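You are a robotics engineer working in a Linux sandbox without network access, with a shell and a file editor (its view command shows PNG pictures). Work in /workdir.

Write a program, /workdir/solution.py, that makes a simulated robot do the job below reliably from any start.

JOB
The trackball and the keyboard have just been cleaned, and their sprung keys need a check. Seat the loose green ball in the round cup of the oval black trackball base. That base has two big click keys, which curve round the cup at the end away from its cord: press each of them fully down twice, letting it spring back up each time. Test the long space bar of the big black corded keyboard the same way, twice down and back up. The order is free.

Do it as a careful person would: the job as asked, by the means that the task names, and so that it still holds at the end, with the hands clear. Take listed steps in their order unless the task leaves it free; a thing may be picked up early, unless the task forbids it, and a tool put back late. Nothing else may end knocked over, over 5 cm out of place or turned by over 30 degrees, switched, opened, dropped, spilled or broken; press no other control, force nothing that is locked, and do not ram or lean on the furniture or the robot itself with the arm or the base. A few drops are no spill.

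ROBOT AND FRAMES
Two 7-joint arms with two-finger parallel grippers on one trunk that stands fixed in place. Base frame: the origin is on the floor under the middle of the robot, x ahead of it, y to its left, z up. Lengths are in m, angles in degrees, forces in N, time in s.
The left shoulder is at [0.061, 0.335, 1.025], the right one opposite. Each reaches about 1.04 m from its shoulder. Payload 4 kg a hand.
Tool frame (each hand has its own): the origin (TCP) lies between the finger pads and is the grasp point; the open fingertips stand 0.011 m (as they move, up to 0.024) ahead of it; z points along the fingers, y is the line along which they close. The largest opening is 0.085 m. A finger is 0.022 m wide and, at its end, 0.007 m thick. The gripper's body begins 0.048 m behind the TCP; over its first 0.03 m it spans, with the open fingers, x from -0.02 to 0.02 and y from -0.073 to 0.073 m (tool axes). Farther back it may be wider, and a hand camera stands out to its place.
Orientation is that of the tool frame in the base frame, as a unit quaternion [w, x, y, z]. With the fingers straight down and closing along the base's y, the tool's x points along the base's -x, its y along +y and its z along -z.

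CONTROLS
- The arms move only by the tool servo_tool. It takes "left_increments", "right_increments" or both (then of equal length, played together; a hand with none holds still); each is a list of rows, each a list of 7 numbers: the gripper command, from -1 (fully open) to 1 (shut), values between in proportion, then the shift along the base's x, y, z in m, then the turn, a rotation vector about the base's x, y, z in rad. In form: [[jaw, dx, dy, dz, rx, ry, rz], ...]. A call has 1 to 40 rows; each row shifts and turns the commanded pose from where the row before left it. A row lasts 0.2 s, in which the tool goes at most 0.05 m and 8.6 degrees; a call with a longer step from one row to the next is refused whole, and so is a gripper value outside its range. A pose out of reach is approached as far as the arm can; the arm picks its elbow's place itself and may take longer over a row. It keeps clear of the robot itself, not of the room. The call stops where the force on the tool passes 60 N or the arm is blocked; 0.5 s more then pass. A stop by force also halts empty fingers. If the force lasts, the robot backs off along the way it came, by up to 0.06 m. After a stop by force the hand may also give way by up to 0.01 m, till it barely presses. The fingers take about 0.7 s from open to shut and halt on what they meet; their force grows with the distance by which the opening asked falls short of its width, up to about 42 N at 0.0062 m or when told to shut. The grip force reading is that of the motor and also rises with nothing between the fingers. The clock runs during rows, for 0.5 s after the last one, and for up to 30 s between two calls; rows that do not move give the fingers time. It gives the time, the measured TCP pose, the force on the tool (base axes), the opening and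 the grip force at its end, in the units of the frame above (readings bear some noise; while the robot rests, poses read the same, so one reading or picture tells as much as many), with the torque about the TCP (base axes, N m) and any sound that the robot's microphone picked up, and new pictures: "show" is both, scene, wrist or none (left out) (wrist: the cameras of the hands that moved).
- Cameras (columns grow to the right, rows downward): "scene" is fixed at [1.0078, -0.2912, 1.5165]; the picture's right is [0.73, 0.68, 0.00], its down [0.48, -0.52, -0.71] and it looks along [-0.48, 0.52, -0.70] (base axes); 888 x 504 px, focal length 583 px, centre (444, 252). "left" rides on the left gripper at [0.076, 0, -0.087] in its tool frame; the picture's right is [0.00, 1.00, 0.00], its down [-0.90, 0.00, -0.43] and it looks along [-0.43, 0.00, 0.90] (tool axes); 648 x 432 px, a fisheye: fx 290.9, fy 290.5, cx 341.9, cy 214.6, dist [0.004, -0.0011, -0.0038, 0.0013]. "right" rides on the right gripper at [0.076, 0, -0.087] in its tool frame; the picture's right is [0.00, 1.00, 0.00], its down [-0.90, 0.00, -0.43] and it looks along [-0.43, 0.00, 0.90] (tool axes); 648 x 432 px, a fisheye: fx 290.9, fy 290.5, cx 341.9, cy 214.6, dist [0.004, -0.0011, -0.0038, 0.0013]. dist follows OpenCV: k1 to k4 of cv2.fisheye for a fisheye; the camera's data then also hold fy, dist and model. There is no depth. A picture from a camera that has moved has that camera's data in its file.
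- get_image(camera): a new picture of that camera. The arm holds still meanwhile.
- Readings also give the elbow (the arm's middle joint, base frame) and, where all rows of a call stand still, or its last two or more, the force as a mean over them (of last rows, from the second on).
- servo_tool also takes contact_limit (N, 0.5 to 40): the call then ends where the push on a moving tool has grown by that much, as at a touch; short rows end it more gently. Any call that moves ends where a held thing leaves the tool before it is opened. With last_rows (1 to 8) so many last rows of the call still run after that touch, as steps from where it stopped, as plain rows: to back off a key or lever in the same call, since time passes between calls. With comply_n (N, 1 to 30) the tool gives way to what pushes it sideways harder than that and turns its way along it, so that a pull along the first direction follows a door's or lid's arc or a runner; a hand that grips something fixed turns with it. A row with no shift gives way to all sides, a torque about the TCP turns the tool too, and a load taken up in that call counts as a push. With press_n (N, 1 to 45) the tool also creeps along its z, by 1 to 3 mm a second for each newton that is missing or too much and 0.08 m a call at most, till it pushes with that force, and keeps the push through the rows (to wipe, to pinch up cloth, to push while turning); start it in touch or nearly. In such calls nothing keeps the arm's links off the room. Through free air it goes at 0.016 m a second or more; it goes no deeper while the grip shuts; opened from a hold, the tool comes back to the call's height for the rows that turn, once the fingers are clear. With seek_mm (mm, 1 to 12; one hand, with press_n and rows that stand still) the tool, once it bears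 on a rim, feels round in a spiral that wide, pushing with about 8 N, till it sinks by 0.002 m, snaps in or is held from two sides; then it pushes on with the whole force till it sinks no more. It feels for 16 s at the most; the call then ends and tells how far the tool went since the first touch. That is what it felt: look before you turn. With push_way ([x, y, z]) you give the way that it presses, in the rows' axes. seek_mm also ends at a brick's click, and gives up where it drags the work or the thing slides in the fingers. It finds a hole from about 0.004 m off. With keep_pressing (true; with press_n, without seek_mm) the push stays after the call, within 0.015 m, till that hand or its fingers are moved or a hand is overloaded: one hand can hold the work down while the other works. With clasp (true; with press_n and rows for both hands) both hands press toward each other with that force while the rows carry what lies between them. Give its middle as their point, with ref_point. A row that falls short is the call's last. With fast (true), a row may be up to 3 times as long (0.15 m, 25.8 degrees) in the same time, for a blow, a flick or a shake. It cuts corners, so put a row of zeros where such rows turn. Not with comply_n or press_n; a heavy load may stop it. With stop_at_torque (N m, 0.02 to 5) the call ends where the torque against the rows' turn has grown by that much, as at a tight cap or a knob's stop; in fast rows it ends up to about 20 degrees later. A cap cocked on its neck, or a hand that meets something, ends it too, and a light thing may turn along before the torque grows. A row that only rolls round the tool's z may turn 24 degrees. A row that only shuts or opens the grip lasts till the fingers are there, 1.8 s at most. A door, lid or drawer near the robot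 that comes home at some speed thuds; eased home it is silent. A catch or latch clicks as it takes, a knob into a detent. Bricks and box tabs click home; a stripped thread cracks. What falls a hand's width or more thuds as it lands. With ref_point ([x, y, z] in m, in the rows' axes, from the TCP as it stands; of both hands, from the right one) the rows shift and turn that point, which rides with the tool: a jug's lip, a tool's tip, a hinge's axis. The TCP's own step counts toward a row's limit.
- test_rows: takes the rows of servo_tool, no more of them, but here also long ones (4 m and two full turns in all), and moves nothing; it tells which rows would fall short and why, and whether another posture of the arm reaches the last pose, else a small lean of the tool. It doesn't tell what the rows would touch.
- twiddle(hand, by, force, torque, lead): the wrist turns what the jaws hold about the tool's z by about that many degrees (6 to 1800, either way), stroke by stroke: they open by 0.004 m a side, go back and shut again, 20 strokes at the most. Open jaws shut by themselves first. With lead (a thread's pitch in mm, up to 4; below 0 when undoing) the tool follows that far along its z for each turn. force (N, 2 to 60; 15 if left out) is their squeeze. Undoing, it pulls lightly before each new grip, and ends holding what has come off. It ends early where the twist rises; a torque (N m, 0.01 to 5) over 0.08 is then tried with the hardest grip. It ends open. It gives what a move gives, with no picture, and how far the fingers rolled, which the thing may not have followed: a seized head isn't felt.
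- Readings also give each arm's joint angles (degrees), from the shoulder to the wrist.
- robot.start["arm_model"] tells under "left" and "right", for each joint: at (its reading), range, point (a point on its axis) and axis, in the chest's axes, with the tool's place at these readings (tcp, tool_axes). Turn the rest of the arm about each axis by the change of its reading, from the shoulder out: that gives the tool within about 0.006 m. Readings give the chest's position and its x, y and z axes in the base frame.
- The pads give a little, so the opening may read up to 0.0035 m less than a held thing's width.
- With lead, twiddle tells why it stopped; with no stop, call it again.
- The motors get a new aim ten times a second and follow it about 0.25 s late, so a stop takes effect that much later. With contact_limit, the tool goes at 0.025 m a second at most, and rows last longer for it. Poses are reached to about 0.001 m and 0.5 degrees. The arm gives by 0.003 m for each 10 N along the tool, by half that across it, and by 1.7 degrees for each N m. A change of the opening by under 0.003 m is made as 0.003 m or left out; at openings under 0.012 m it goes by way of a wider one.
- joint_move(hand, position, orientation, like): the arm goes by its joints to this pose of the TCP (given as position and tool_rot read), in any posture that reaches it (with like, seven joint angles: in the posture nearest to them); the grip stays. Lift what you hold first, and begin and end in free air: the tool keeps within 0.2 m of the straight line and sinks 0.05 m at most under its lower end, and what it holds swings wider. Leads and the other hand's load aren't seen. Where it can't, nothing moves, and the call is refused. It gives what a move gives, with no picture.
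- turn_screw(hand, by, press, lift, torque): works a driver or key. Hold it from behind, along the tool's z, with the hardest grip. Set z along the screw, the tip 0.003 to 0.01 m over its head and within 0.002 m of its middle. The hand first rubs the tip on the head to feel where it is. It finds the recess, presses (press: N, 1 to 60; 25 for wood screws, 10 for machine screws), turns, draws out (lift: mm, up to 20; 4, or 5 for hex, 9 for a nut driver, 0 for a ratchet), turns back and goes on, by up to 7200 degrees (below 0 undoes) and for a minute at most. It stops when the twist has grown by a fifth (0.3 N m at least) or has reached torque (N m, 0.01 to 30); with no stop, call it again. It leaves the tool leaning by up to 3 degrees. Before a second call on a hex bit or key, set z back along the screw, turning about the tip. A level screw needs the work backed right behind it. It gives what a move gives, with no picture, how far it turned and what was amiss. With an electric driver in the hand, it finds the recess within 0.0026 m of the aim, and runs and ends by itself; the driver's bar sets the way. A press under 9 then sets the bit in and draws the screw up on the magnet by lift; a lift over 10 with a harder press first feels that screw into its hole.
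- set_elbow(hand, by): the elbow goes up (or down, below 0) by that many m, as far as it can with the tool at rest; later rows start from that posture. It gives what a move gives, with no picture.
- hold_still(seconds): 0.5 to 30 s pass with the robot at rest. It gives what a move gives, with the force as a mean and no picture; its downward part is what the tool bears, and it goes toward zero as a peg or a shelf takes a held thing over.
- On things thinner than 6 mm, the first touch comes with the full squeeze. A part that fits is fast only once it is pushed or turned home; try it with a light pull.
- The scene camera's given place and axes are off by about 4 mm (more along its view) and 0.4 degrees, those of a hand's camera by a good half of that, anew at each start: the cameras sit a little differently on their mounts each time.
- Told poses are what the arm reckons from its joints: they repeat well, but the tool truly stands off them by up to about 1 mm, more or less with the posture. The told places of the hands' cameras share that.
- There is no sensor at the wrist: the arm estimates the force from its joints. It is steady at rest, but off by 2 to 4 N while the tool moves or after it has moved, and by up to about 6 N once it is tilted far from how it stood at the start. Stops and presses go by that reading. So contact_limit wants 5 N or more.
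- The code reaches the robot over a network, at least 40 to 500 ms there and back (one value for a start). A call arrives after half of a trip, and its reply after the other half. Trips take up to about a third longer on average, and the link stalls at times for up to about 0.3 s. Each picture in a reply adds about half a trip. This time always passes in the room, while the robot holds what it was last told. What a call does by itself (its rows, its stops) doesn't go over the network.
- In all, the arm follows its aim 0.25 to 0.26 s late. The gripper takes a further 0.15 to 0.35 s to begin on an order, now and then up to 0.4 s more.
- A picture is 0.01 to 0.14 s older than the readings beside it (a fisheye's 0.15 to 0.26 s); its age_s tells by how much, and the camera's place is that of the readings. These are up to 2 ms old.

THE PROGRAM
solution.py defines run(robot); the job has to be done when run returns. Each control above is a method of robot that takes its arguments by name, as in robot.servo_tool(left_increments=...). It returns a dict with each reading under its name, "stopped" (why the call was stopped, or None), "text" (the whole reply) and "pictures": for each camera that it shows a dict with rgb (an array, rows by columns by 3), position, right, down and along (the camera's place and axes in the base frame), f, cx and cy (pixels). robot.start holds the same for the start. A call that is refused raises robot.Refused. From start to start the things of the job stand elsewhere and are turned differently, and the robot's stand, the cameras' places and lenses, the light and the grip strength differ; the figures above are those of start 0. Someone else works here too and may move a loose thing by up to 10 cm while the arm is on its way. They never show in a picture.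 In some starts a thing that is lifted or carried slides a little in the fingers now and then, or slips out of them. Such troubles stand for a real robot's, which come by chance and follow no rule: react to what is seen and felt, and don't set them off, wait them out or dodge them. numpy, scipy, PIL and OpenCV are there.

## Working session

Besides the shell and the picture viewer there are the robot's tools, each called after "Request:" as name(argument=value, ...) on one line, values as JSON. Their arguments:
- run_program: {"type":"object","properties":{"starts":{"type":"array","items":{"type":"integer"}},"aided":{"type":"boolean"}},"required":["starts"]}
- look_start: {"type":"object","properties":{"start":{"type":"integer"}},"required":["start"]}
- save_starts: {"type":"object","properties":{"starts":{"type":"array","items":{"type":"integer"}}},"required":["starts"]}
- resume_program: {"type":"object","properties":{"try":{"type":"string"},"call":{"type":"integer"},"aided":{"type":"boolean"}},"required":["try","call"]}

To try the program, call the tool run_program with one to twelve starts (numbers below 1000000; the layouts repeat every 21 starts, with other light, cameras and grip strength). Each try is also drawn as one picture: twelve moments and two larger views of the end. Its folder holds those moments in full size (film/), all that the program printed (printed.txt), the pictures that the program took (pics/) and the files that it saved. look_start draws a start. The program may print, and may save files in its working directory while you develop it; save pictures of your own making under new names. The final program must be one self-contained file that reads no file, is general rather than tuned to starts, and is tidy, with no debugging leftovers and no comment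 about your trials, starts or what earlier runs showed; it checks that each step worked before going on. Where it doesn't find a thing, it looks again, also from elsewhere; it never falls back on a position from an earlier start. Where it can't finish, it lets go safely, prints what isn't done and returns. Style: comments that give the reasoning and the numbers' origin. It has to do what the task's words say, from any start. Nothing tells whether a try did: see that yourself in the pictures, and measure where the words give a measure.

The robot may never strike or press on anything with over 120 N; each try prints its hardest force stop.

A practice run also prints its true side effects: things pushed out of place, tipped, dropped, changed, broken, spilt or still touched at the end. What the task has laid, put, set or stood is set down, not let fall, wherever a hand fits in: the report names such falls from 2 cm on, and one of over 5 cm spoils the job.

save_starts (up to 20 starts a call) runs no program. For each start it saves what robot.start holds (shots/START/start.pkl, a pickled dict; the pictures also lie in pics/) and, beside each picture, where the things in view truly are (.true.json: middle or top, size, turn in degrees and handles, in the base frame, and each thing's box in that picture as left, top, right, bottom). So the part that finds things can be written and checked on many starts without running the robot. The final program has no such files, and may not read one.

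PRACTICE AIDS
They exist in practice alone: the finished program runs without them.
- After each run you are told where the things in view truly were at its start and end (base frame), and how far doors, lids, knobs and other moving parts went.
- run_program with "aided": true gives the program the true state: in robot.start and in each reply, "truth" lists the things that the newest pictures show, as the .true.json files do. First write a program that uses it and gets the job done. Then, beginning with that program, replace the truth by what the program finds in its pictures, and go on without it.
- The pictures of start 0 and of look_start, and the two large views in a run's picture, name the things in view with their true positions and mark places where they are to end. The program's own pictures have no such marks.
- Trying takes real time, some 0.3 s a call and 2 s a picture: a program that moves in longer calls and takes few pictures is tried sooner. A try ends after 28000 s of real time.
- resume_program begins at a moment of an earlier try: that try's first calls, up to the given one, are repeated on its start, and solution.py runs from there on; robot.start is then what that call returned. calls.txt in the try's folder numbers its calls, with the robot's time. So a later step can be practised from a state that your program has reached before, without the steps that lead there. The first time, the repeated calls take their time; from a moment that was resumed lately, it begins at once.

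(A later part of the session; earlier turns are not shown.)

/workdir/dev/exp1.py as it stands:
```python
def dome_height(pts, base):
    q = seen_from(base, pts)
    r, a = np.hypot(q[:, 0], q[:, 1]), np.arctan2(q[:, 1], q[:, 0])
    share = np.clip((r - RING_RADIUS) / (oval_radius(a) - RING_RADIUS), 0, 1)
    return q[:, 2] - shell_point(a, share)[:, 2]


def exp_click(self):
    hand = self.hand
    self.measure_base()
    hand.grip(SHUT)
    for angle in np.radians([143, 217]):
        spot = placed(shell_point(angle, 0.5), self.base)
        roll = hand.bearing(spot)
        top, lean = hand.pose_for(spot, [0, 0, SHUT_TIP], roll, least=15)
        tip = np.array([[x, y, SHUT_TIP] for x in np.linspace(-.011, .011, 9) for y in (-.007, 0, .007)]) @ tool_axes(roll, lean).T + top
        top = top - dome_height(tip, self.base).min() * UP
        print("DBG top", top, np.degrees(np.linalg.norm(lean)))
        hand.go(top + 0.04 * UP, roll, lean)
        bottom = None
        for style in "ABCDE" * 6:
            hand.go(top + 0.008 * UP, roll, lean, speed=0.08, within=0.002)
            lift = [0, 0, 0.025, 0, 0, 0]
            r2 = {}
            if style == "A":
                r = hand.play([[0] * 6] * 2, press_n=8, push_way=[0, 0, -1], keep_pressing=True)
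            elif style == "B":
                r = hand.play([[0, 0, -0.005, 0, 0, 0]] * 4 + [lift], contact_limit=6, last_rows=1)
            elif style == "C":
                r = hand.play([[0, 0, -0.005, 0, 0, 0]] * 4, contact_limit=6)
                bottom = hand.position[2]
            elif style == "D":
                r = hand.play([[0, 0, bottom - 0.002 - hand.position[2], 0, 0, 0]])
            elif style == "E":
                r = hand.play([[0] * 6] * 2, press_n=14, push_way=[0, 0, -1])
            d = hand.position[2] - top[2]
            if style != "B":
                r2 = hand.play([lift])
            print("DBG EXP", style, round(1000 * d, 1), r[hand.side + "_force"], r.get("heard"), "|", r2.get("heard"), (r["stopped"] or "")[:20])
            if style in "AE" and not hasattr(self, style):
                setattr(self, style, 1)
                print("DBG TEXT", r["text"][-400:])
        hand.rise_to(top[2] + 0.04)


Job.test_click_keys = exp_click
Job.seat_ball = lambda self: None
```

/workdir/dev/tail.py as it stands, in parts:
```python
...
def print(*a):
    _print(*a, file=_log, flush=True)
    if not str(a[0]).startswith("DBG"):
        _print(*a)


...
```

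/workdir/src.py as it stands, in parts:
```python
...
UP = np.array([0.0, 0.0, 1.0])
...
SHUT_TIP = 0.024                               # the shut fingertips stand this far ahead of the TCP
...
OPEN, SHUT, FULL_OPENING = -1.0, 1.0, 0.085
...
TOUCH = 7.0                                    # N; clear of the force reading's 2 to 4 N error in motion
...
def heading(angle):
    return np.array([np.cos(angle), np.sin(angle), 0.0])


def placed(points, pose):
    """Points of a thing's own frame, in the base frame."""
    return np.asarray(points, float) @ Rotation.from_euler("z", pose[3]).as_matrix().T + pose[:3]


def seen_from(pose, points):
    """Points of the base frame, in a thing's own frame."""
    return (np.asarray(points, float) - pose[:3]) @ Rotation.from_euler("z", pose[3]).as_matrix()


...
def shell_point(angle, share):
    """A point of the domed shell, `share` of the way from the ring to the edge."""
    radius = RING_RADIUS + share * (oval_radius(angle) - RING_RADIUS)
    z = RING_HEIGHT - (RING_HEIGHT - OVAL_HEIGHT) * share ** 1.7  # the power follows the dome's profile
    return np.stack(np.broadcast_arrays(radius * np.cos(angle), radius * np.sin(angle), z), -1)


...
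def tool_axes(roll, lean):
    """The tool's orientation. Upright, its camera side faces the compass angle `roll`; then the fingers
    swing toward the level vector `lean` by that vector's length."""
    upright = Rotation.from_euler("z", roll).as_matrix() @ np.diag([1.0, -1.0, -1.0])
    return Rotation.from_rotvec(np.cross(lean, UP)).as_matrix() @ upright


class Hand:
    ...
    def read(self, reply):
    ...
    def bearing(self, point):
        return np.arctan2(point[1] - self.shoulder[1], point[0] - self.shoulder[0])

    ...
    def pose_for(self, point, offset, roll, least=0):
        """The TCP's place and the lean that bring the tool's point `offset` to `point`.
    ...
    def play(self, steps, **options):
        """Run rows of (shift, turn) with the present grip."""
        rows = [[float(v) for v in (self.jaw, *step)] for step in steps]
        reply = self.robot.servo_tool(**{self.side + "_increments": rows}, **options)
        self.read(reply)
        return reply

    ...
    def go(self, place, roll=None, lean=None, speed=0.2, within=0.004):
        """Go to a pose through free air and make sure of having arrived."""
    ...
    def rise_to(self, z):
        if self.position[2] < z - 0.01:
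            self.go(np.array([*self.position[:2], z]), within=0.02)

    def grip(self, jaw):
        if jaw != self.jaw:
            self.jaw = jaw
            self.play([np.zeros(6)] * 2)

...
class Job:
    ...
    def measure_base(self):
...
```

```bash
cd /workdir && for s in 2 6; do grep -E "EXP" runs/008_start$s/log.txt | sort -s -k3,3 | cut -c9-90; echo; done; grep -A8 TEXT runs/008_start2/log.txt | cut -c1-300 | tail -22; grep "truth.*key" runs/008_start*/log.txt | sort | uniq -c
```

```text
A 2.8 [-0.1, -0.8, 2.4] click | None 
A 2.8 [-0.1, -1.1, 1.8] click | None 
A 1.9 [-0.9, -3.4, 1.8] click | None 
A 2.1 [0.1, -1.4, 1.1] click | click 
A 2.1 [0.0, -1.1, 1.3] click | None 
A 3.0 [0.3, -0.8, 2.0] None | None 
A 0.8 [-1.1, -0.7, 0.0] None | None 
A 1.0 [0.8, -1.0, 0.6] None | None 
A 1.7 [2.0, -1.5, 0.5] None | None 
A 1.1 [-0.9, -1.3, 0.6] None | None 
A 1.7 [1.6, -1.9, 0.9] None | None 
A 0.1 [-0.1, -2.6, 1.2] None | click 
B 25.2 [0.7, -2.5, 0.8] click, click | None 
B 25.4 [0.0, -0.9, 0.7] click | None 
B 25.3 [-1.4, 0.8, 0.7] click | None 
B 25.9 [1.0, -1.6, 0.3] click | None 
B 25.9 [0.8, -1.6, -0.3] click | None 
B 25.7 [0.1, -0.9, 1.1] click | None 
B -1.2 [0.4, -3.2, -0.1] click | None stopped in row 5 (le
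B -1.1 [0.3, -0.5, 1.5] click | None stopped in row 5 (le
B 13.2 [-0.1, -1.6, -2.1] click, click, click, click | None 
B 14.8 [-0.4, -2.2, -0.8] click, click, click | None 
B -1.2 [0.9, -0.9, 0.7] click, click | None stopped in row 5 (le
B -1.3 [-0.1, -2.4, 2.7] click, click | None stopped in row 5 (le
C 2.6 [-0.5, -1.8, 3.3] click | None stopped in row 4 (le
C 2.4 [1.5, 1.6, 3.4] click | None stopped in row 4 (le
C 2.1 [0.2, -2.1, 2.0] click | None stopped in row 4 (le
C 1.9 [-2.1, -0.6, 2.7] click | None stopped in row 4 (le
C 2.0 [0.8, -0.9, 1.9] click | None stopped in row 4 (le
C 1.5 [-1.4, -1.7, 2.5] click | None stopped in row 4 (le
C -1.2 [1.3, -3.3, -0.6] click | click stopped in row 4 (le
C -0.8 [-1.8, -1.7, 0.3] click, click | None stopped in row 4 (le
C -1.1 [0.2, -2.2, 0.4] click, click | None stopped in row 4 (le
C -1.2 [0.6, -4.3, 0.1] click | click, click stopped in row 4 (le
C -1.0 [-0.1, -1.0, 1.2] click, click | click stopped in row 4 (le
C -1.3 [1.0, -1.6, 0.8] click | click stopped in row 4 (le
D 2.3 [-0.8, -2.7, 3.8] click | None 
D 2.0 [-1.4, 0.9, 3.6] click, click | None 
D 1.8 [-1.0, -1.7, 2.2] click | None 
D 1.6 [-1.7, -0.6, 2.3] click | None 
D 2.4 [-2.7, 0.4, 3.3] click | click 
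D 0.9 [-0.8, 0.7, 4.7] click, click | None 
D -1.1 [0.4, -2.5, 2.2] click | None 
D -0.8 [0.6, -1.1, 1.7] click | None 
D -1.0 [0.1, -2.3, 2.1] click | None 
D -1.1 [1.0, 0.1, 3.1] click, click | None 
D -1.5 [0.0, -1.1, 2.1] click | click 
D -1.4 [0.3, -0.5, 2.9] click | None 
E 2.3 [-3.2, -0.7, 5.6] click | None 
E 2.1 [-0.5, -0.9, 3.5] click | click 
E 1.6 [-2.0, 0.0, 3.9] click, click | None 
E 2.0 [-3.4, -0.7, 5.1] click | None 
E 1.5 [-2.0, 1.8, 5.5] click | None 
E 1.1 [-2.4, 0.5, 3.5] click | None 
E -1.3 [-1.6, -2.9, 3.6] click | None 
E -0.3 [0.9, -1.4, 2.2] None | click 
E -1.0 [0.3, -0.4, 2.3] click | None 
E -0.7 [-1.5, -2.0, 3.0] click | None 
E -1.2 [0.2, -1.4, 2.8] click, click, click | None 
E -1.7 [-0.4, -2.1, 3.6] click | None 

A 2.7 [1.7, -0.6, 0.2] None | None 
A 1.8 [1.1, -1.7, 0.7] None | None 
A 0.5 [2.2, -0.1, 0.6] None | None 
A 1.4 [1.5, -2.0, 1.4] None | None 
A 1.9 [1.9, -2.1, 1.0] None | None 
A 2.8 [1.2, -2.2, 0.9] None | None 
A 1.8 [1.3, -2.0, -0.4] None | None 
A 2.0 [0.8, -0.6, 1.9] None | None 
A 4.3 [2.1, -1.4, 2.2] None | None 
A 3.4 [1.1, -0.8, 1.3] None | None 
A 3.6 [2.8, -0.2, 1.2] None | None 
A 1.7 [0.8, -0.5, 2.4] None | None 
B -2.6 [-0.3, -0.1, 2.4] click | None stopped in row 5 (ri
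B 21.4 [0.8, -0.4, 0.3] click | None 
B 21.9 [0.6, -1.6, 1.1] click | None 
B -2.6 [1.5, -2.3, 2.2] click | None stopped in row 5 (ri
B -2.3 [0.5, -0.6, 2.0] click | None stopped in row 5 (ri
B 22.0 [1.5, 0.9, 0.7] click | None 
B 22.2 [1.6, -0.8, -0.1] click | None 
B -3.0 [0.8, -1.6, 3.1] click | None stopped in row 5 (ri
B -2.9 [-0.9, -2.5, 1.5] click | None stopped in row 5 (ri
B -3.8 [-0.2, -1.2, 1.3] click | None stopped in row 5 (ri
B -3.6 [0.5, -2.1, 4.3] click | None stopped in row 5 (ri
B -3.4 [0.9, -0.3, 5.3] click | None stopped in row 5 (ri
C -2.4 [2.2, -1.0, 2.0] click | None stopped in row 4 (ri
C -2.4 [0.6, -0.9, 1.5] click | None stopped in row 4 (ri
C -2.8 [2.7, -1.4, 2.9] click | None stopped in row 4 (ri
C -2.1 [0.0, -3.6, 1.3] click | None stopped in row 4 (ri
C -2.6 [-0.4, -2.6, 2.7] click | None stopped in row 4 (ri
C -3.0 [1.3, -0.2, 3.2] click | None stopped in row 4 (ri
C -3.1 [-0.6, -0.7, 3.8] click | None stopped in row 4 (ri
C -3.3 [1.6, -1.9, 2.2] click | None stopped in row 4 (ri
C -3.1 [1.5, -2.1, 1.8] click | None stopped in row 4 (ri
C -3.2 [1.1, -3.0, 3.0] click | None stopped in row 4 (ri
C -3.3 [0.7, -1.1, 4.3] click | None stopped in row 4 (ri
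C -3.3 [1.6, -0.3, 3.7] click | None stopped in row 4 (ri
D -2.9 [1.6, -2.3, 1.7] click | None 
D -2.7 [0.9, -1.7, 1.7] click | None 
D -3.0 [0.1, -1.2, 5.7] click | None 
D -2.9 [1.1, -1.9, 1.8] click | None 
D -2.9 [0.4, -1.1, 4.1] click | None 
D -3.0 [-0.8, -0.6, 4.8] click | None 
D -3.2 [1.6, -3.0, 3.9] click, click | None 
D -4.0 [-0.7, -2.5, 5.3] click | None 
D -4.0 [0.4, -1.9, 4.9] click | None 
D -3.8 [-2.1, -0.5, 5.2] click | None 
D -4.0 [1.6, 0.9, 4.4] click | None 
D -3.8 [1.6, -2.0, 2.6] click | None 
E 0.5 [1.9, -1.0, 1.7] None | None 
E -1.7 [2.7, -3.5, 2.3] None | None 
E 0.4 [2.3, -2.0, 1.6] None | None 
E 0.6 [2.3, -0.8, 1.9] None | None 
E 0.5 [2.7, -2.4, 0.9] None | None 
E -2.5 [1.2, -1.0, 1.7] click | None 
E 0.7 [-0.6, -1.0, 0.7] None | None 
E -0.6 [2.2, -1.6, 1.7] None | None 
E -0.9 [1.9, -1.9, 0.1] None | None 
E -2.9 [0.8, -1.1, 0.9] click | None 
E -2.4 [1.0, -1.4, 2.1] None | None 
E 0.2 [0.5, -2.2, 3.5] None | None 

DBG TEXT .1]
right_mean force: [-1.51, -0.84, 1.12]
right_moment: [0.21, -0.13, -0.16]
right_width: 0.0851
right_grasp_force: 0.1
right_joint angles: [-2.6, -3.7, 26.9, 95.2, 1.8, 88.1, 118.5]
right_elbow: [0.036, -0.335, 1.4451]
left joints allow a turn about the tool's z of: [190.0, -190.0]
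chest position: [-0.0, 0.0001, 1.0247]
--
DBG TEXT t_mean force: [-0.29, -0.3, 1.64]
right_moment: [0.08, 0.05, -0.17]
right_width: 0.0851
right_grasp_force: 0.0
right_joint angles: [-2.6, -3.7, 26.9, 95.2, 1.8, 88.1, 118.5]
right_elbow: [0.036, -0.335, 1.4451]
left joints allow a turn about the tool's z of: [190.0, -190.0]
chest position: [-0.0002, 0.0001, 1.0247]
chest axes: [[1.0, 0.0, 0.0002], [0.0, 1.0, 0.0], [-0.0002, 0.0, 1.0]]
      3 runs/008_start2/log.txt:DBG    truth left click key 0.001
     20 runs/008_start2/log.txt:DBG    truth left click key 0.0012
      1 runs/008_start2/log.txt:DBG    truth right click key 0.0006
     21 runs/008_start2/log.txt:DBG    truth right click key 0.0012
      1 runs/008_start6/log.txt:DBG    truth left click key 0.0005
     16 runs/008_start6/log.txt:DBG    truth left click key 0.0012
      1 runs/008_start6/log.txt:DBG    truth right click key 0.0003
      1 runs/008_start6/log.txt:DBG    truth right click key 0.0009
     17 runs/008_start6/log.txt:DBG    truth right click key 0.0012
```

```bash
cd /workdir && python3 - <<'E'
s=open('dev/exp1.py').read()
a=s.index("        bottom = None"); b=s.index("        hand.rise_to(top[2] + 0.04)")
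s=s[:a]+'''        hand.go(top + 0.008 * UP, roll, lean, speed=0.08, within=0.002)
        hand.play([[0, 0, -0.002, 0, 0, 0]] * 10, contact_limit=6)
        bottom = np.array([*top[:2], hand.position[2]])
        print("DBG BOTTOM", bottom[2] - top[2])
        hand.play([[0, 0, 0.02, 0, 0, 0]])
        for style in "FGHIJ" * 8:
            up = 0.015 if style == "I" else 0.008
            hand.go(bottom + up * UP, roll, lean, speed=0.15, within=0.002)
            lift = [0, 0, 0.025 if style == "F" else 0.045, 0, 0, 0]
            down = [0, 0, bottom[2] - {"F": 0.004, "J": 0.009}.get(style, 0.006) - hand.position[2], 0, 0, 0]
            r2 = {}
            if style == "H":
                r = hand.play([down, [0] * 6, lift])
            else:
                r = hand.play([down])
            d = hand.position[2] - bottom[2]
            if style != "H":
                r2 = hand.play([lift])
            print("DBG EXP", style, round(1000 * d, 1), r[hand.side + "_force"], r.get("heard"), "|", r2.get("heard"), (r["stopped"] or "")[:20])
'''+s[b:]
s+='''

def exp_press(self, top, roll, lean, travel):
    hand = self.hand
    hand.go(top + 0.04 * UP, roll, lean)
    for _ in range(2):
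        hand.go(top + 0.012 * UP, roll, lean, speed=0.08, within=0.0015)
        r = hand.play([[0, 0, -0.002, 0, 0, 0]] * 14, contact_limit=TOUCH)
        z = hand.position[2]
        r2 = hand.play([[0, 0, 0.03, 0, 0, 0]])
        print("DBG SPACE", z, r.get("heard"), r2.get("heard"))
    return z


Job.press_twice = exp_press
'''
open('dev/exp1.py','w').write(s)
E
cat src.py dev/exp1.py dev/tail.py > solution.py
```

```text
(no output)
```

Request:
run_program(starts=[2], aided=true)

```text
start 2: the program ran to its end; ended at 335 s after 308 calls; force stops 3, the hardest at 60 N; side effects: none; picture: runs/009_start2/film.png
truly, at the start (base frame, m): trackball ball middle [0.467, 0.372, 0.791], turned 93.0 degrees; trackball cup top [0.958, 0.137, 0.775], turned -45.0 degrees; right click key middle [0.948, 0.092, 0.783], slid to -0.0 (shut 0.0, open 0.001); left click key middle [0.912, 0.138, 0.783], slid to -0.0 (shut 0.0, open 0.001); space key middle [0.558, 0.395, 0.788], slid to -0.0 (shut 0.0, open 0.004); alt key middle [0.508, 0.447, 0.788], slid to -0.0 (shut 0.0, open 0.004); system key middle [0.492, 0.464, 0.788], slid to -0.0 (shut 0.0, open 0.004); letter z key middle [0.517, 0.465, 0.789], slid to -0.0 (shut 0.0, open 0.004); letter x key middle [0.53, 0.451, 0.789], slid to -0.0 (shut 0.0, open 0.004); control key middle [0.476, 0.481, 0.788], slid to -0.0 (shut 0.0, open 0.004); letter c key middle [0.544, 0.438, 0.789], slid to -0.0 (shut 0.0, open 0.004); shift key middle [0.496, 0.488, 0.789], slid to -0.0 (shut 0.0, open 0.004); letter s key middle [0.538, 0.471, 0.79], slid to -0.0 (shut 0.0, open 0.004); letter a key middle [0.525, 0.485, 0.79], slid to -0.0 (shut 0.0, open 0.004); letter v key middle [0.557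, 0.424, 0.789], slid to -0.0 (shut 0.0, open 0.004); letter d key middle [0.551, 0.458, 0.79], slid to -0.0 (shut 0.0, open 0.004)
truly, at the end (base frame, m): trackball ball middle [0.467, 0.372, 0.791], turned 93.0 degrees; trackball cup top [0.963, 0.137, 0.775], turned -44.0 degrees; right click key middle [0.954, 0.092, 0.783], slid to -0.0 (shut 0.0, open 0.001); left click key middle [0.917, 0.138, 0.783], slid to -0.0 (shut 0.0, open 0.001); space key middle [0.558, 0.395, 0.788], slid to -0.0 (shut 0.0, open 0.004); trackball base middle [0.973, 0.146, 0.78], turned -51.0 degrees; wrist rest middle [0.848, 0.048, 0.769], turned -52.0 degrees; row seven pad one middle [1.027, 0.04, 0.778], slid to -0.0 (shut 0.0, open 0.002); row six pad one middle [1.05, 0.057, 0.778], slid to -0.0 (shut 0.0, open 0.002); row seven pad two middle [1.042, 0.021, 0.778], slid to -0.0 (shut 0.0, open 0.002); row six pad two middle [1.065, 0.037, 0.778], slid to -0.0 (shut 0.0, open 0.002); row five pad one middle [1.073, 0.074, 0.778], slid to -0.0 (shut 0.0, open 0.002); row seven pad three middle [1.056, 0.001, 0.778], slid to -0.0 (shut 0.0, open 0.002); row five pad two middle [1.088, 0.054, 0.778], slid to -0.0 (shut 0.0, open 0.002); row six pad three middle [1.079, 0.018, 0.778], slid to -0.0 (shut 0.0, open 0.002); row four pad one middle [1.096, 0.09, 0.778], slid to -0.0 (shut 0.0, open 0.002)
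truly, parts that move: right click key slides from 0 (shut) to 1 (open) mm: -0 at the start, -0 to 1.2 on the way, -0 at the end; left click key slides from 0 (shut) to 1 (open) mm: -0 at the start, -0 to 1.2 on the way, -0 at the end; space key slides from 0 (shut) to 4 (open) mm: -0 at the start, -0 to 4 on the way, -0 at the end; alt key slides from 0 (shut) to 4 (open) mm: -0 at the start, -0 to -0 on the way, -0 at the end; system key slides from 0 (shut) to 4 (open) mm: -0 at the start, -0 to -0 on the way, -0 at the end; letter z key slides from 0 (shut) to 4 (open) mm: -0 at the start, -0 to -0 on the way, -0 at the end; letter x key slides from 0 (shut) to 4 (open) mm: -0 at the start, -0 to -0 on the way, -0 at the end; control key slides from 0 (shut) to 4 (open) mm: -0 at the start, -0 to -0 on the way, -0 at the end
done: space bar
done: click keys
done: ball
```

```bash
cd /workdir && grep -E "SPACE|BOTTOM|desk" runs/009_start2/log.txt; grep -E "EXP" runs/009_start2/log.txt | sort -s -k3,3 | cut -c9-90;  grep "truth.*key" runs/009_start*/log.txt | sort | uniq -c
```

```text
DBG SPACE 0.8129 click None
DBG SPACE 0.8126 click None
DBG desk 0.7636
DBG BOTTOM -0.0011511103565519099
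DBG BOTTOM -0.004325864457359496
F 0.0 [-0.6, -1.2, 5.3] click | None 
F -0.7 [-1.7, -2.0, 3.9] click | None 
F -0.2 [0.7, -3.1, 4.8] click | None 
F -1.1 [-1.4, -1.0, 2.3] click, click, click, click | None 
F -1.6 [-2.7, -1.3, 4.1] click | None 
F -2.6 [-1.1, 0.5, 4.6] click, click, click | None 
F -2.4 [-2.7, 0.5, 4.6] click, click, click | None 
F -2.3 [0.2, -0.9, 2.7] click | None 
F -0.2 [1.8, -1.3, 3.3] click | None 
F -0.1 [-0.7, -1.6, 3.2] click | None 
F -0.3 [-2.0, -2.1, 4.3] click | None 
F -0.4 [0.4, -2.3, 2.8] click | None 
F -0.5 [-1.4, -2.6, 3.4] click | None 
F -0.5 [-0.3, -1.9, 3.3] click | None 
F -0.7 [-2.3, 0.1, 1.9] click | None 
F -1.0 [-1.9, -1.7, 5.8] click | None 
G -0.3 [-3.5, -0.2, 9.3] click | None 
G -0.2 [-1.6, -0.7, 8.0] click | click 
G -0.7 [-2.4, -0.4, 6.3] click | click 
G -1.1 [-3.3, -1.6, 6.4] click | None 
G -1.1 [-1.3, -1.1, 5.1] click | None 
G -1.9 [-0.3, -1.5, 4.9] click | None 
G -2.0 [-1.7, -1.0, 4.7] click | None 
G -2.1 [-2.9, -2.5, 2.7] click, click | None stopped in row 1 (le
G -0.5 [-1.5, -1.5, 3.4] click | None 
G -0.8 [-1.8, -3.3, 5.4] click | None 
G -0.5 [-2.1, -0.4, 4.7] click | None 
G -0.6 [-2.1, -1.7, 4.8] click | None 
G -1.2 [-1.1, -3.3, 3.6] click | None 
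G -1.1 [-0.9, -0.2, 4.9] click | None 
G -1.2 [-0.6, -1.3, 2.4] click | None 
G -1.2 [-1.5, -1.3, 3.6] click | None 
H 38.5 [-0.2, -1.1, -1.7] click | None 
H 38.5 [1.5, 0.3, 0.2] click | None 
H 37.8 [2.3, 0.7, -0.6] click | None 
H 38.5 [1.0, -2.8, -1.4] click | None 
H 41.2 [1.6, 0.3, -0.3] click | None 
H 40.5 [-1.7, -2.3, 0.7] click | None 
H 39.5 [0.2, -2.0, -1.1] click | None 
H 39.3 [-1.7, -1.2, -0.8] click | None 
H 38.8 [-0.4, -2.6, -0.6] click | None 
H 41.4 [0.1, -1.2, 2.0] click | None 
H 39.8 [-0.6, -0.7, -1.1] click | None 
H 38.3 [0.2, -0.8, -1.2] click | None 
H 43.6 [0.4, -1.6, 0.3] click | None 
H 41.2 [0.0, 0.3, 0.0] click | None 
H 41.4 [-0.3, 0.1, 2.1] click | None 
H 41.0 [-1.2, -2.2, -0.4] click | None 
I -0.6 [-4.1, 0.0, 5.9] click | None 
I -1.0 [-4.6, -0.4, 6.4] click | None 
I -0.9 [-2.8, -0.3, 6.6] click | None 
I -1.7 [1.1, -0.7, 5.6] click | None 
I -1.1 [-1.5, -0.9, 5.2] click | None 
I -2.0 [-3.9, 0.0, 6.1] click, click, click | None 
I -1.7 [-2.1, -1.6, 7.5] click, click | None 
I -2.5 [-3.1, -0.5, 7.3] click | None 
I -0.9 [1.1, -2.1, 3.3] click | None 
I -0.9 [-2.3, -0.7, 7.2] click | None 
I -0.9 [-2.0, -2.1, 6.7] click | None 
I -0.5 [-3.7, -0.9, 3.8] click | None 
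I -1.1 [0.5, -1.3, 4.2] click | None 
I -1.0 [0.3, -0.8, 4.0] click | None 
I -0.8 [-1.0, -1.6, 5.8] click | None 
I -1.0 [-0.5, 0.1, 4.5] click | None 
J -0.2 [-4.7, -0.8, 10.6] click | click 
J -0.3 [0.3, -1.1, 0.4] click, click | None stopped in row 1 (le
J -1.3 [-3.3, 1.0, 6.4] click | None 
J -1.6 [-4.1, 0.4, 7.6] click | None 
J -1.4 [-4.0, -0.5, 7.0] click | None 
J -2.1 [-5.0, -0.8, 8.0] click | None 
J -2.7 [-5.2, 0.9, 7.8] click, click | None 
J -2.5 [0.3, -2.7, 1.7] click, click | None stopped in row 1 (le
J -1.0 [-2.9, -2.4, 6.7] click | None 
J -1.1 [-0.1, -1.8, 6.3] click | None 
J -0.8 [-1.1, -1.5, 8.1] click | None 
J -1.0 [-1.9, -2.1, 7.4] click | None 
J -1.0 [-1.4, -0.8, 3.8] click | None 
J -0.9 [-1.5, -1.0, 6.9] click | None 
J -1.6 [-0.9, -0.5, 7.8] click | None 
J -0.8 [-0.9, -0.6, 5.8] click | None 
     33 DBG    truth left click key 0.0012
     33 DBG    truth right click key 0.0012
      2 DBG    truth space key 0.004
```

```bash
cd /workdir && python3 - <<'E'
s=open('dev/exp1.py').read()
a=s.index('        for style in "FGHIJ" * 8:'); b=s.index("        hand.rise_to(top[2] + 0.04)")
s=s[:a]+'''        for n, style in enumerate("KLMHNO" * 9):
            if n % 18 == 17:
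                hand.go(bottom + 0.008 * UP, roll, lean, speed=0.08, within=0.002)
                hand.play([[0, 0, -0.002, 0, 0, 0]] * 12, contact_limit=6)
                bottom = np.array([*top[:2], hand.position[2]])
                hand.play([[0, 0, 0.02, 0, 0, 0]])
            hand.go(bottom + 0.008 * UP, roll, lean, speed=0.15, within=0.002)
            lift = [0, 0, 0.04, 0, 0, 0]
            down = np.array([0, 0, bottom[2] - 0.006 - hand.position[2], 0, 0, 0])
            if style in "KLM":
                step = {"K": 0.0015, "L": 0.003, "M": 0.005}[style]
                r = hand.play([[0, 0, -step, 0, 0, 0]] * int(0.030 / step) + [lift], contact_limit=6, last_rows=1)
                if n == 0:
                    print("DBG TEXT", r["text"][-300:], [k for k in r if not k.startswith(("left", "right"))])
            elif style == "H":
                r = hand.play([down, [0] * 6, lift])
            elif style == "N":
                r = hand.play([down / 2] * 2 + [lift])
            else:
                r = hand.play([down / 3] * 3 + [lift])
            print("DBG EXP", style, round(1000 * (hand.position[2] - bottom[2] - 0.04), 1), r.get("heard"), (r["stopped"] or "")[:20])
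'''+s[b:]
open('dev/exp1.py','w').write(s)
E
cat src.py dev/exp1.py dev/tail.py > solution.py
python3 - <<'E'
import re
for s in (2,6):
    L=open(f'/workdir/runs/008_start{s}/log.txt').read().split('\n')
    for i,l in enumerate(L):
        if re.search(r'truth .*click key 0.(0003|0005|0006|0009|001)$',l):
            j=i
            while 'servo' not in L[j]: j-=1
            print(l[-22:], '|', L[j][-30:])
E
```

```text
h left click key 0.001 |  [13 70  0 38  0 41  1]  click
h left click key 0.001 |  [13 70  0 37  0 42  1]  click
h left click key 0.001 |  [13 70 -1 37  0 42  1]  click
right click key 0.0006 |  2.2] [15 72 -1 38  0 27  0]  
 left click key 0.0005 | -22  44 -10  90  12  32  -9]  
right click key 0.0009 | 45  -3  88   4  32  -2]  click
right click key 0.0003 | -24  45  -3  88   3  32  -2]  
```

Request:
run_program(starts=[2,4])

```text
start 2: the program ran to its end; ended at 532 s after 369 calls; force stops 0; side effects: none; picture: runs/010_start2/film.png
truly, at the start (base frame, m): trackball ball middle [0.467, 0.372, 0.791], turned 93.0 degrees; trackball cup top [0.958, 0.137, 0.775], turned -45.0 degrees; right click key middle [0.948, 0.092, 0.783], slid to -0.0 (shut 0.0, open 0.001); left click key middle [0.912, 0.138, 0.783], slid to -0.0 (shut 0.0, open 0.001); space key middle [0.558, 0.395, 0.788], slid to -0.0 (shut 0.0, open 0.004); alt key middle [0.508, 0.447, 0.788], slid to -0.0 (shut 0.0, open 0.004); system key middle [0.492, 0.464, 0.788], slid to -0.0 (shut 0.0, open 0.004); letter z key middle [0.517, 0.465, 0.789], slid to -0.0 (shut 0.0, open 0.004); letter x key middle [0.53, 0.451, 0.789], slid to -0.0 (shut 0.0, open 0.004); control key middle [0.476, 0.481, 0.788], slid to -0.0 (shut 0.0, open 0.004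); letter c key middle [0.544, 0.438, 0.789], slid to -0.0 (shut 0.0, open 0.004); shift key middle [0.496, 0.488, 0.789], slid to -0.0 (shut 0.0, open 0.004); letter s key middle [0.538, 0.471, 0.79], slid to -0.0 (shut 0.0, open 0.004); letter a key middle [0.525, 0.485, 0.79], slid to -0.0 (shut 0.0, open 0.004); letter v key middle [0.557, 0.424, 0.789], slid to -0.0 (shut 0.0, open 0.004); letter d key middle [0.551, 0.458, 0.79], slid to -0.0 (shut 0.0, open 0.004)
truly, at the end (base frame, m): trackball ball middle [0.467, 0.372, 0.791], turned 93.0 degrees; trackball cup top [0.963, 0.137, 0.775], turned -44.0 degrees; right click key middle [0.953, 0.092, 0.783], slid to -0.0 (shut 0.0, open 0.001); left click key middle [0.917, 0.138, 0.783], slid to -0.0 (shut 0.0, open 0.001); space key middle [0.558, 0.395, 0.788], slid to -0.0 (shut 0.0, open 0.004); trackball base middle [0.973, 0.146, 0.78], turned -51.0 degrees; wrist rest middle [0.849, 0.048, 0.769], turned -52.0 degrees; row seven pad one middle [1.027, 0.04, 0.778], slid to -0.0 (shut 0.0, open 0.002); row six pad one middle [1.05, 0.057, 0.778], slid to -0.0 (shut 0.0, open 0.002); row seven pad two middle [1.042, 0.021, 0.778], slid to -0.0 (shut 0.0, open 0.002); row six pad two middle [1.065, 0.037, 0.778], slid to -0.0 (shut 0.0, open 0.002); row five pad one middle [1.073, 0.074, 0.778], slid to -0.0 (shut 0.0, open 0.002); row seven pad three middle [1.056, 0.001, 0.778], slid to -0.0 (shut 0.0, open 0.002); row five pad two middle [1.088, 0.054, 0.778], slid to -0.0 (shut 0.0, open 0.002); row six pad three middle [1.079, 0.018, 0.778], slid to -0.0 (shut 0.0, open 0.002); row four pad one middle [1.096, 0.09, 0.778], slid to -0.0 (shut 0.0, open 0.002)
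truly, parts that move: right click key slides from 0 (shut) to 1 (open) mm: -0 at the start, -0 to 1.2 on the way, -0 at the end; left click key slides from 0 (shut) to 1 (open) mm: -0 at the start, -0 to 1.2 on the way, -0 at the end; space key slides from 0 (shut) to 4 (open) mm: -0 at the start, -0 to 4 on the way, -0 at the end; alt key slides from 0 (shut) to 4 (open) mm: -0 at the start, -0 to -0 on the way, -0 at the end; system key slides from 0 (shut) to 4 (open) mm: -0 at the start, -0 to -0 on the way, -0 at the end; letter z key slides from 0 (shut) to 4 (open) mm: -0 at the start, -0 to -0 on the way, -0 at the end; letter x key slides from 0 (shut) to 4 (open) mm: -0 at the start, -0 to -0 on the way, -0 at the end; control key slides from 0 (shut) to 4 (open) mm: -0 at the start, -0 to -0 on the way, -0 at the end
done: space bar
done: click keys
done: ball

start 4: the program ran to its end; ended at 492 s after 355 calls; force stops 0; side effects: none; picture: runs/010_start4/film.png
truly, at the start (base frame, m): trackball ball middle [0.325, 0.499, 0.791], turned 124.0 degrees; trackball cup top [0.888, 0.137, 0.775], turned -45.0 degrees; right click key middle [0.877, 0.091, 0.783], slid to -0.0 (shut 0.0, open 0.001); left click key middle [0.841, 0.138, 0.783], slid to -0.0 (shut 0.0, open 0.001); space key middle [0.487, 0.395, 0.788], slid to -0.0 (shut 0.0, open 0.004); alt key middle [0.438, 0.447, 0.788], slid to -0.0 (shut 0.0, open 0.004); letter z key middle [0.447, 0.465, 0.789], slid to -0.0 (shut 0.0, open 0.004); letter x key middle [0.46, 0.451, 0.789], slid to -0.0 (shut 0.0, open 0.004); system key middle [0.421, 0.464, 0.788], slid to -0.0 (shut 0.0, open 0.004); letter c key middle [0.473, 0.438, 0.789], slid to -0.0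 (shut 0.0, open 0.004); letter s key middle [0.467, 0.471, 0.79], slid to -0.0 (shut 0.0, open 0.004); letter a key middle [0.454, 0.485, 0.79], slid to -0.0 (shut 0.0, open 0.004); letter d key middle [0.48, 0.458, 0.79], slid to -0.0 (shut 0.0, open 0.004); shift key middle [0.425, 0.488, 0.789], slid to -0.0 (shut 0.0, open 0.004); control key middle [0.405, 0.481, 0.788], slid to -0.0 (shut 0.0, open 0.004); letter v key middle [0.486, 0.424, 0.789], slid to -0.0 (shut 0.0, open 0.004)
truly, at the end (base frame, m): trackball ball middle [0.325, 0.499, 0.791], turned 124.0 degrees; trackball cup top [0.891, 0.137, 0.775], turned -44.0 degrees; right click key middle [0.882, 0.092, 0.783], slid to -0.0 (shut 0.0, open 0.001); left click key middle [0.845, 0.138, 0.783], slid to -0.0 (shut 0.0, open 0.001); trackball base middle [0.902, 0.145, 0.78], turned -51.0 degrees; wrist rest middle [0.778, 0.048, 0.769], turned -52.0 degrees; row seven pad one middle [0.957, 0.04, 0.778], slid to -0.0 (shut 0.0, open 0.002); row six pad one middle [0.98, 0.057, 0.778], slid to -0.0 (shut 0.0, open 0.002); row seven pad two middle [0.971, 0.021, 0.778], slid to -0.0 (shut 0.0, open 0.002); row six pad two middle [0.994, 0.037, 0.778], slid to -0.0 (shut 0.0, open 0.002); row five pad one middle [1.003, 0.073, 0.778], slid to -0.0 (shut 0.0, open 0.002); row seven pad three middle [0.985, 0.001, 0.778], slid to -0.0 (shut 0.0, open 0.002); row five pad two middle [1.017, 0.054, 0.778], slid to -0.0 (shut 0.0, open 0.002); row six pad three middle [1.008, 0.018, 0.778], slid to -0.0 (shut 0.0, open 0.002); row four pad one middle [1.026, 0.09, 0.778], slid to -0.0 (shut 0.0, open 0.002); row seven pad four middle [0.999, -0.019, 0.778], slid to -0.0 (shut 0.0, open 0.002)
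truly, parts that move: right click key slides from 0 (shut) to 1 (open) mm: -0 at the start, -0 to 1.2 on the way, -0 at the end; left click key slides from 0 (shut) to 1 (open) mm: -0 at the start, -0 to 1.2 on the way, -0 at the end; space key slides from 0 (shut) to 4 (open) mm: -0 at the start, -0 to 4 on the way, -0 at the end; alt key slides from 0 (shut) to 4 (open) mm: -0 at the start, -0 to -0 on the way, -0 at the end; letter z key slides from 0 (shut) to 4 (open) mm: -0 at the start, -0 to -0 on the way, -0 at the end; letter x key slides from 0 (shut) to 4 (open) mm: -0 at the start, -0 to -0 on the way, -0 at the end; system key slides from 0 (shut) to 4 (open) mm: -0 at the start, -0 to -0 on the way, -0 at the end; letter c key slides from 0 (shut) to 4 (open) mm: -0 at the start, -0 to -0 on the way, -0 at the end
done: space bar
done: click keys
done: ball
```

```bash
cd /workdir && cat > dev/exps.py <<'E'
import sys,re,collections
for f in sys.argv[1:]:
    key=-1; R=collections.defaultdict(list)
    for l in open(f):
        if 'BOTTOM' in l: key+=1; print(l.strip())
        if l.startswith('DBG EXP'):
            p=l.split(); R[(key,p[2])].append(str(l.count('click'))+('s' if 'stopped' in l else '')+'(%d)'%round(float(p[3])))
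    for k in sorted(R): print(k,' '.join(R[k]))
E
python3 dev/exps.py runs/010_start*/log.txt; grep -A6 TEXT runs/010_start2/log.txt | head -8 | cut -c1-300
```

```text
DBG BOTTOM -0.002150532030399499
DBG BOTTOM -0.00413866013095332
(0, 'H') 1(-6) 1(-4) 2(-5) 1(-9) 1(-6) 1(-7) 1(-7) 1(-6) 2(-7)
(0, 'K') 1(-2) 1(-3) 1(-2) 1(-1) 2(-3) 1(-2) 1(-1) 2(-2) 1(-3)
(0, 'L') 1(-2) 1(-2) 1(-1) 3(-2) 3(-2) 1(-2) 1(-2) 1(-4) 1(-4)
(0, 'M') 1(-2) 4(-3) 2(-2) 1(-2) 1(-2) 1(-2) 1(-2) 1(-1) 1(-4)
(0, 'N') 2(-5) 1(-9) 1(-6) 2(-6) 1(-6) 1(-6) 1(-7) 1(-5) 1(-5)
(0, 'O') 1(-7) 1(-6) 1(-8) 1(-5) 4(-5) 1(-7) 1(-6) 2(-5) 1(-8)
(1, 'H') 1(-2) 1(-4) 1(-4) 1(-2) 1(-4) 1(-4) 1(-4) 1(-4) 1(-4)
(1, 'K') 2(1) 1(-2) 1(-2) 1(0) 1(1) 1(1) 1(-2) 1(1) 1(0)
(1, 'L') 1(1) 1(-1) 1(-4) 2(0) 2(-2) 1(1) 2(-2) 1(-2) 1(-4)
(1, 'M') 2(-2) 2(-2) 1(-2) 3(-2) 1(-1) 1(-2) 3(0) 3(-1) 1(1)
(1, 'N') 1(-4) 1(-4) 1(-10) 1(-4) 1(-11) 1(-2) 1(-4) 1(-4) 2(-4)
(1, 'O') 1(-4) 1(-4) 1(-5) 1(-5) 2(-5) 1(-7) 1(-5) 1(-4) 1(-3)
DBG BOTTOM -0.0032901077895746145
DBG BOTTOM -0.003920414203545164
(0, 'H') 1(-6) 1(-7) 2(-8) 1(-7) 1(-6) 1(-7) 1(-6) 1(-6) 2(-6)
(0, 'K') 1(-2) 1(-1) 1(-3) 1(-2) 1(-2) 1(-2) 1(-2) 1(-1) 1(-2)
(0, 'L') 1(-3) 1(-2) 1(-3) 2(-1) 1(-1) 1(-2) 2(-1) 1(-2) 1(-3)
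(0, 'M') 1(-2) 1(-1) 1(-2) 1(-1) 1(-3) 1(-1) 1(-2) 4(-2) 1(-3)
(0, 'N') 1(-7) 1(-7) 1(-6) 1(-6) 1(-7) 1(-7) 1(-8) 1(-7) 1(-7)
(0, 'O') 1(-6) 1(-7) 1(-7) 1(-6) 1(-6) 1(-7) 1(-7) 1(-6) 1(-4)
(1, 'H') 1(-5) 1(-4) 1(-5) 1(-6) 1(-6) 1(-7) 1(-8) 1(-7) 1(-6)
(1, 'K') 1(-3) 2(-2) 1(-2) 1(-2) 1(-2) 2(-3) 1(-1) 1(-2) 1(0)
(1, 'L') 1(-2) 1(-2) 2(-2) 1(-1) 2(-2) 2(-3) 1(-3) 1(-2) 2(-2)
(1, 'M') 1(-2) 1(-2) 1(0) 2(-2) 2(-2) 1(-2) 1(-1) 1(-2) 1(-3)
(1, 'N') 1(-6) 1(-7) 1(-5) 1(-5) 1(-6) 1(-6) 1(-7) 1(-8) 1(-7)
(1, 'O') 1(-6) 1(-6) 1(-6) 2(-6) 1(-7) 1(-6) 1(-7) 1(-8) 1(-7)
DBG TEXT 3.5, 27.0, 95.0, 1.5, 88.2, 118.6]
right_elbow: [0.037, -0.335, 1.445]
left joints allow a turn about the tool's z of: [190.0, -190.0]
a touch in row 9; it went on from row 21
chest position: [0.0002, 0.0001, 1.0247]
chest axes: [[1.0, 0.0, -0.0002], [0.0, 1.0, 0.0], [0.0002, 0.0, 1.0]]
heard: click ['stopped', 'text', 'time_s', 'a touch in row 9; it went on from row 21', 'chest position', 'chest axes', 'heard', 'pictures']
--
```

```bash
cd /workdir && python3 - <<'E'
s=open('dev/exp1.py').read()
a=s.index('def exp_click'); b=s.index("Job.test_click_keys")
s=s[:a]+'''def exp_click(self):
    hand = self.hand
    self.measure_base()
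    hand.grip(SHUT)
    for angle, share in ((115, 0.3), (115, 0.55), (143, 0.7), (217, 0.3), (245, 0.3)):
        angle = np.radians(angle)
        spot = placed(shell_point(angle, share), self.base)
        roll = hand.bearing(spot)
        top, lean = hand.pose_for(spot, [0, 0, SHUT_TIP], roll, least=15)
        tip = np.array([[x, y, SHUT_TIP] for x in np.linspace(-.011, .011, 9) for y in (-.007, 0, .007)]) @ tool_axes(roll, lean).T + top
        h = dome_height(tip, self.base)
        top = top - h.min() * UP
        q = seen_from(self.base, tip[h.argmin()])
        hand.go(top + 0.04 * UP, roll, lean)
        hand.go(top + 0.008 * UP, roll, lean, speed=0.08, within=0.002)
        hand.play([[0, 0, -0.002, 0, 0, 0]] * 10, contact_limit=6)
        bottom = np.array([*top[:2], hand.position[2]])
        print("DBG BOTTOM", round(1000 * (bottom[2] - top[2]), 1), np.degrees([angle, np.linalg.norm(lean), np.arctan2(q[1], q[0])]).round(), share, np.hypot(*q[:2]).round(4))
        hand.play([[0, 0, 0.02, 0, 0, 0]])
        arm = top - hand.shoulder
        axis = np.cross(UP, heading(roll))

        def swing(dz):
            w = axis * -dz / np.hypot(*arm[:2])
            return [*np.cross(w, arm), *w]

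        def shift(dz):
            return [0, 0, dz, 0, 0, 0]
        for n, style in enumerate("KPNQ" * 7):
            hand.go(bottom + 0.008 * UP, roll, lean, speed=0.15, within=0.002)
            row = shift if style in "KN" else swing
            down = bottom[2] - 0.006 - hand.position[2]
            if style in "KP":
                r = hand.play([row(-0.0015)] * 20 + [row(0.04)], contact_limit=6, last_rows=1)
            else:
                r = hand.play([row(down / 2)] * 2 + [row(0.04)])
            print("DBG EXP", style, round(1000 * (hand.position[2] - bottom[2] - 0.04), 1), r.get("heard"), (r["stopped"] or "")[:20])
        hand.rise_to(top[2] + 0.04)


'''+s[b:]
open('dev/exp1.py','w').write(s)
E
cat src.py dev/exp1.py dev/tail.py > solution.py
```

```text
(no output)
```

Request:
run_program(starts=[2], aided=true)

```text
start 2: the program ran to its end; ended at 674 s after 417 calls; force stops 0; side effects: none; picture: runs/011_start2/film.png
truly, at the start (base frame, m): trackball ball middle [0.467, 0.372, 0.791], turned 93.0 degrees; trackball cup top [0.958, 0.137, 0.775], turned -45.0 degrees; right click key middle [0.948, 0.092, 0.783], slid to -0.0 (shut 0.0, open 0.001); left click key middle [0.912, 0.138, 0.783], slid to -0.0 (shut 0.0, open 0.001); space key middle [0.558, 0.395, 0.788], slid to -0.0 (shut 0.0, open 0.004); alt key middle [0.508, 0.447, 0.788], slid to -0.0 (shut 0.0, open 0.004); system key middle [0.492, 0.464, 0.788], slid to -0.0 (shut 0.0, open 0.004); letter z key middle [0.517, 0.465, 0.789], slid to -0.0 (shut 0.0, open 0.004); letter x key middle [0.53, 0.451, 0.789], slid to -0.0 (shut 0.0, open 0.004); control key middle [0.476, 0.481, 0.788], slid to -0.0 (shut 0.0, open 0.004); letter c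 key middle [0.544, 0.438, 0.789], slid to -0.0 (shut 0.0, open 0.004); shift key middle [0.496, 0.488, 0.789], slid to -0.0 (shut 0.0, open 0.004); letter s key middle [0.538, 0.471, 0.79], slid to -0.0 (shut 0.0, open 0.004); letter a key middle [0.525, 0.485, 0.79], slid to -0.0 (shut 0.0, open 0.004); letter v key middle [0.557, 0.424, 0.789], slid to -0.0 (shut 0.0, open 0.004); letter d key middle [0.551, 0.458, 0.79], slid to -0.0 (shut 0.0, open 0.004)
truly, at the end (base frame, m): trackball ball middle [0.467, 0.372, 0.791], turned 93.0 degrees; trackball cup top [0.963, 0.136, 0.775], turned -44.0 degrees; right click key middle [0.953, 0.091, 0.783], slid to -0.0 (shut 0.0, open 0.001); left click key middle [0.916, 0.137, 0.783], slid to -0.0 (shut 0.0, open 0.001); space key middle [0.558, 0.395, 0.788], slid to -0.0 (shut 0.0, open 0.004); trackball base middle [0.973, 0.144, 0.78], turned -51.0 degrees; row seven pad one middle [1.027, 0.04, 0.778], slid to -0.0 (shut 0.0, open 0.002); row six pad one middle [1.05, 0.057, 0.778], slid to -0.0 (shut 0.0, open 0.002); row seven pad two middle [1.042, 0.021, 0.778], slid to -0.0 (shut 0.0, open 0.002); row five pad one middle [1.073, 0.074, 0.778], slid to -0.0 (shut 0.0, open 0.002); wrist rest middle [0.848, 0.048, 0.769], turned -52.0 degrees; row six pad two middle [1.065, 0.037, 0.778], slid to -0.0 (shut 0.0, open 0.002); row seven pad three middle [1.056, 0.001, 0.778], slid to -0.0 (shut 0.0, open 0.002); row five pad two middle [1.088, 0.054, 0.778], slid to -0.0 (shut 0.0, open 0.002); row four pad one middle [1.096, 0.09, 0.778], slid to -0.0 (shut 0.0, open 0.002); row six pad three middle [1.079, 0.018, 0.778], slid to -0.0 (shut 0.0, open 0.002)
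truly, parts that move: right click key slides from 0 (shut) to 1 (open) mm: -0 at the start, -0 to 1.2 on the way, -0 at the end; left click key slides from 0 (shut) to 1 (open) mm: -0 at the start, -0 to 1.2 on the way, -0 at the end; space key slides from 0 (shut) to 4 (open) mm: -0 at the start, -0 to 4 on the way, -0 at the end; alt key slides from 0 (shut) to 4 (open) mm: -0 at the start, -0 to -0 on the way, -0 at the end; system key slides from 0 (shut) to 4 (open) mm: -0 at the start, -0 to -0 on the way, -0 at the end; letter z key slides from 0 (shut) to 4 (open) mm: -0 at the start, -0 to -0 on the way, -0 at the end; letter x key slides from 0 (shut) to 4 (open) mm: -0 at the start, -0 to -0 on the way, -0 at the end; control key slides from 0 (shut) to 4 (open) mm: -0 at the start, -0 to -0 on the way, -0 at the end
done: space bar
done: click keys
done: ball
```

```bash
cd /workdir && python3 dev/exps.py runs/011_start*/log.txt; grep -B3 "EXP [PQ]" runs/011_start2/log.txt | grep servo | head -12 | cut -c1-150
```

```text
DBG BOTTOM -2.7 [115.  33. 125.] 0.3 0.0521
DBG BOTTOM -3.5 [115.  31. 123.] 0.55 0.0523
DBG BOTTOM -3.7 [143.  29. 137.] 0.7 0.0547
DBG BOTTOM -4.1 [ 217.   41. -155.] 0.3 0.0403
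DBG BOTTOM -3.4 [ 245.   46. -121.] 0.3 0.0347
(0, 'K') 1(-2) 1(-2) 1(-3) 1(-2) 1(-3) 1(-2) 1(-4)
(0, 'N') 1(-8) 1(-6) 1(-4) 1(-9) 1(-5) 1(-6) 1(-8)
(0, 'P') 1(-2) 1(-4) 2(-4) 4(-3) 3(-4) 4(-4) 3(-4)
(0, 'Q') 2(-6) 1(-9) 1(-9) 1(-7) 3(-6) 2(-6) 1(-7)
(1, 'K') 1(-4) 2(-2) 1(-1) 1(-3) 1(-1) 1(-2) 1(-5)
(1, 'N') 1(-4) 1(-9) 1(-8) 1(-6) 1(-6) 1(-7) 1(-6)
(1, 'P') 3(-4) 2(-3) 1(-4) 4(-5) 2(-4) 2(-3) 2(-5)
(1, 'Q') 2(-8) 2(-7) 1(-6) 3(-7) 2(-5) 1(-6) 2(-6)
(2, 'K') 1(-1) 1(-2) 1(-1) 1(0) 1(-2) 1(-1) 1(-1)
(2, 'N') 1(-9) 1(-7) 1(-6) 1(-6) 1(-6) 1(-7) 1(-6)
(2, 'P') 2(-4) 1(-3) 2(-3) 2(-3) 2(-3) 1(-4) 1(-4)
(2, 'Q') 1(-7) 2(-8) 2(-6) 2(-7) 2(-6) 1(-7) 1(-6)
(3, 'K') 1(-4) 1(1) 1(0) 1(-1) 1(1) 1(-3) 1(-3)
(3, 'N') 1(-5) 2(-1) 1(-3) 1(-5) 1(-4) 1(-4) 3(-4)
(3, 'P') 1(-3) 1(-2) 1(-3) 1(-2) 2(-2) 1(-3) 1(-2)
(3, 'Q') 1(-7) 1(-4) 1(-3) 1(-4) 1(-11) 1(-7) 1(-6)
(4, 'K') 1(0) 1(1) 1(-3) 1(2) 1(-2) 1(-2) 1(1)
(4, 'N') 1(-4) 1(0) 1(-5) 1(-3) 1(-8) 1(-5) 2(-6)
(4, 'P') 2(3) 3(0) 1(2) 1(-1) 1(2) 3(2) 1(-2)
(4, 'Q') 1(-8) 1(-4) 1(-4) 1(-2) 1(-5) 1(-5) 1(-5)
DBG 32 servo 59.2 l [0.912  0.1586 0.8503] 0.0 [0.8, -0.9, -0.1] [11 68  0 36  0 42  1]  click
DBG 38 servo 64.8 l [0.9115 0.157  0.8464] 0.0 [-0.7, -0.8, 0.8] [11 68  0 38  0 40  1]  click, click
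DBG 42 servo 74.8 l [0.9117 0.1589 0.8482] 0.0 [-0.8, -0.8, -1.8] [11 68  0 37  0 41  1]  click
DBG 50 servo 83.8 l [0.9109 0.1586 0.8437] 0.0 [-0.5, -0.7, 0.0] [11 68  0 38  0 40  1]  click
DBG 57 servo 96.2 l [0.911  0.158  0.8482] 0.0 [0.5, -2.6, 0.4] [11 68  0 36  0 42  1]  click, click
DBG 63 servo 101.6 l [0.9104 0.1587 0.8433] 0.0 [-1.4, -0.5, -0.4] [11 68  0 39  0 39  1]  click
DBG 67 servo 111.0 l [0.9116 0.1582 0.8494] 0.0 [-0.5, 0.1, 1.4] [11 68  0 37  0 40  1]  click, click, click, click
DBG 74 servo 118.8 l [0.9101 0.1578 0.8458] 0.0 [0.7, -1.2, -1.1] [11 68  0 38  0 40  1]  click
DBG 80 servo 129.2 l [0.9112 0.1582 0.8487] 0.0 [0.1, -2.5, -1.9] [11 68  0 36  0 42  1]  click, click, click
DBG 86 servo 134.8 l [0.9108 0.1572 0.846 ] 0.0 [2.3, -1.1, -0.2] [11 68  0 37  0 40  1]  click, click, click
DBG 92 servo 145.0 l [0.9101 0.1578 0.8483] 0.0 [1.8, -0.8, -1.8] [11 68  0 37  0 41  1]  click, click, click, click
DBG 98 servo 150.7 l [0.9108 0.1577 0.8466] 0.0 [-0.1, -0.9, 0.0] [11 68  0 38  0 40  1]  click, click
```

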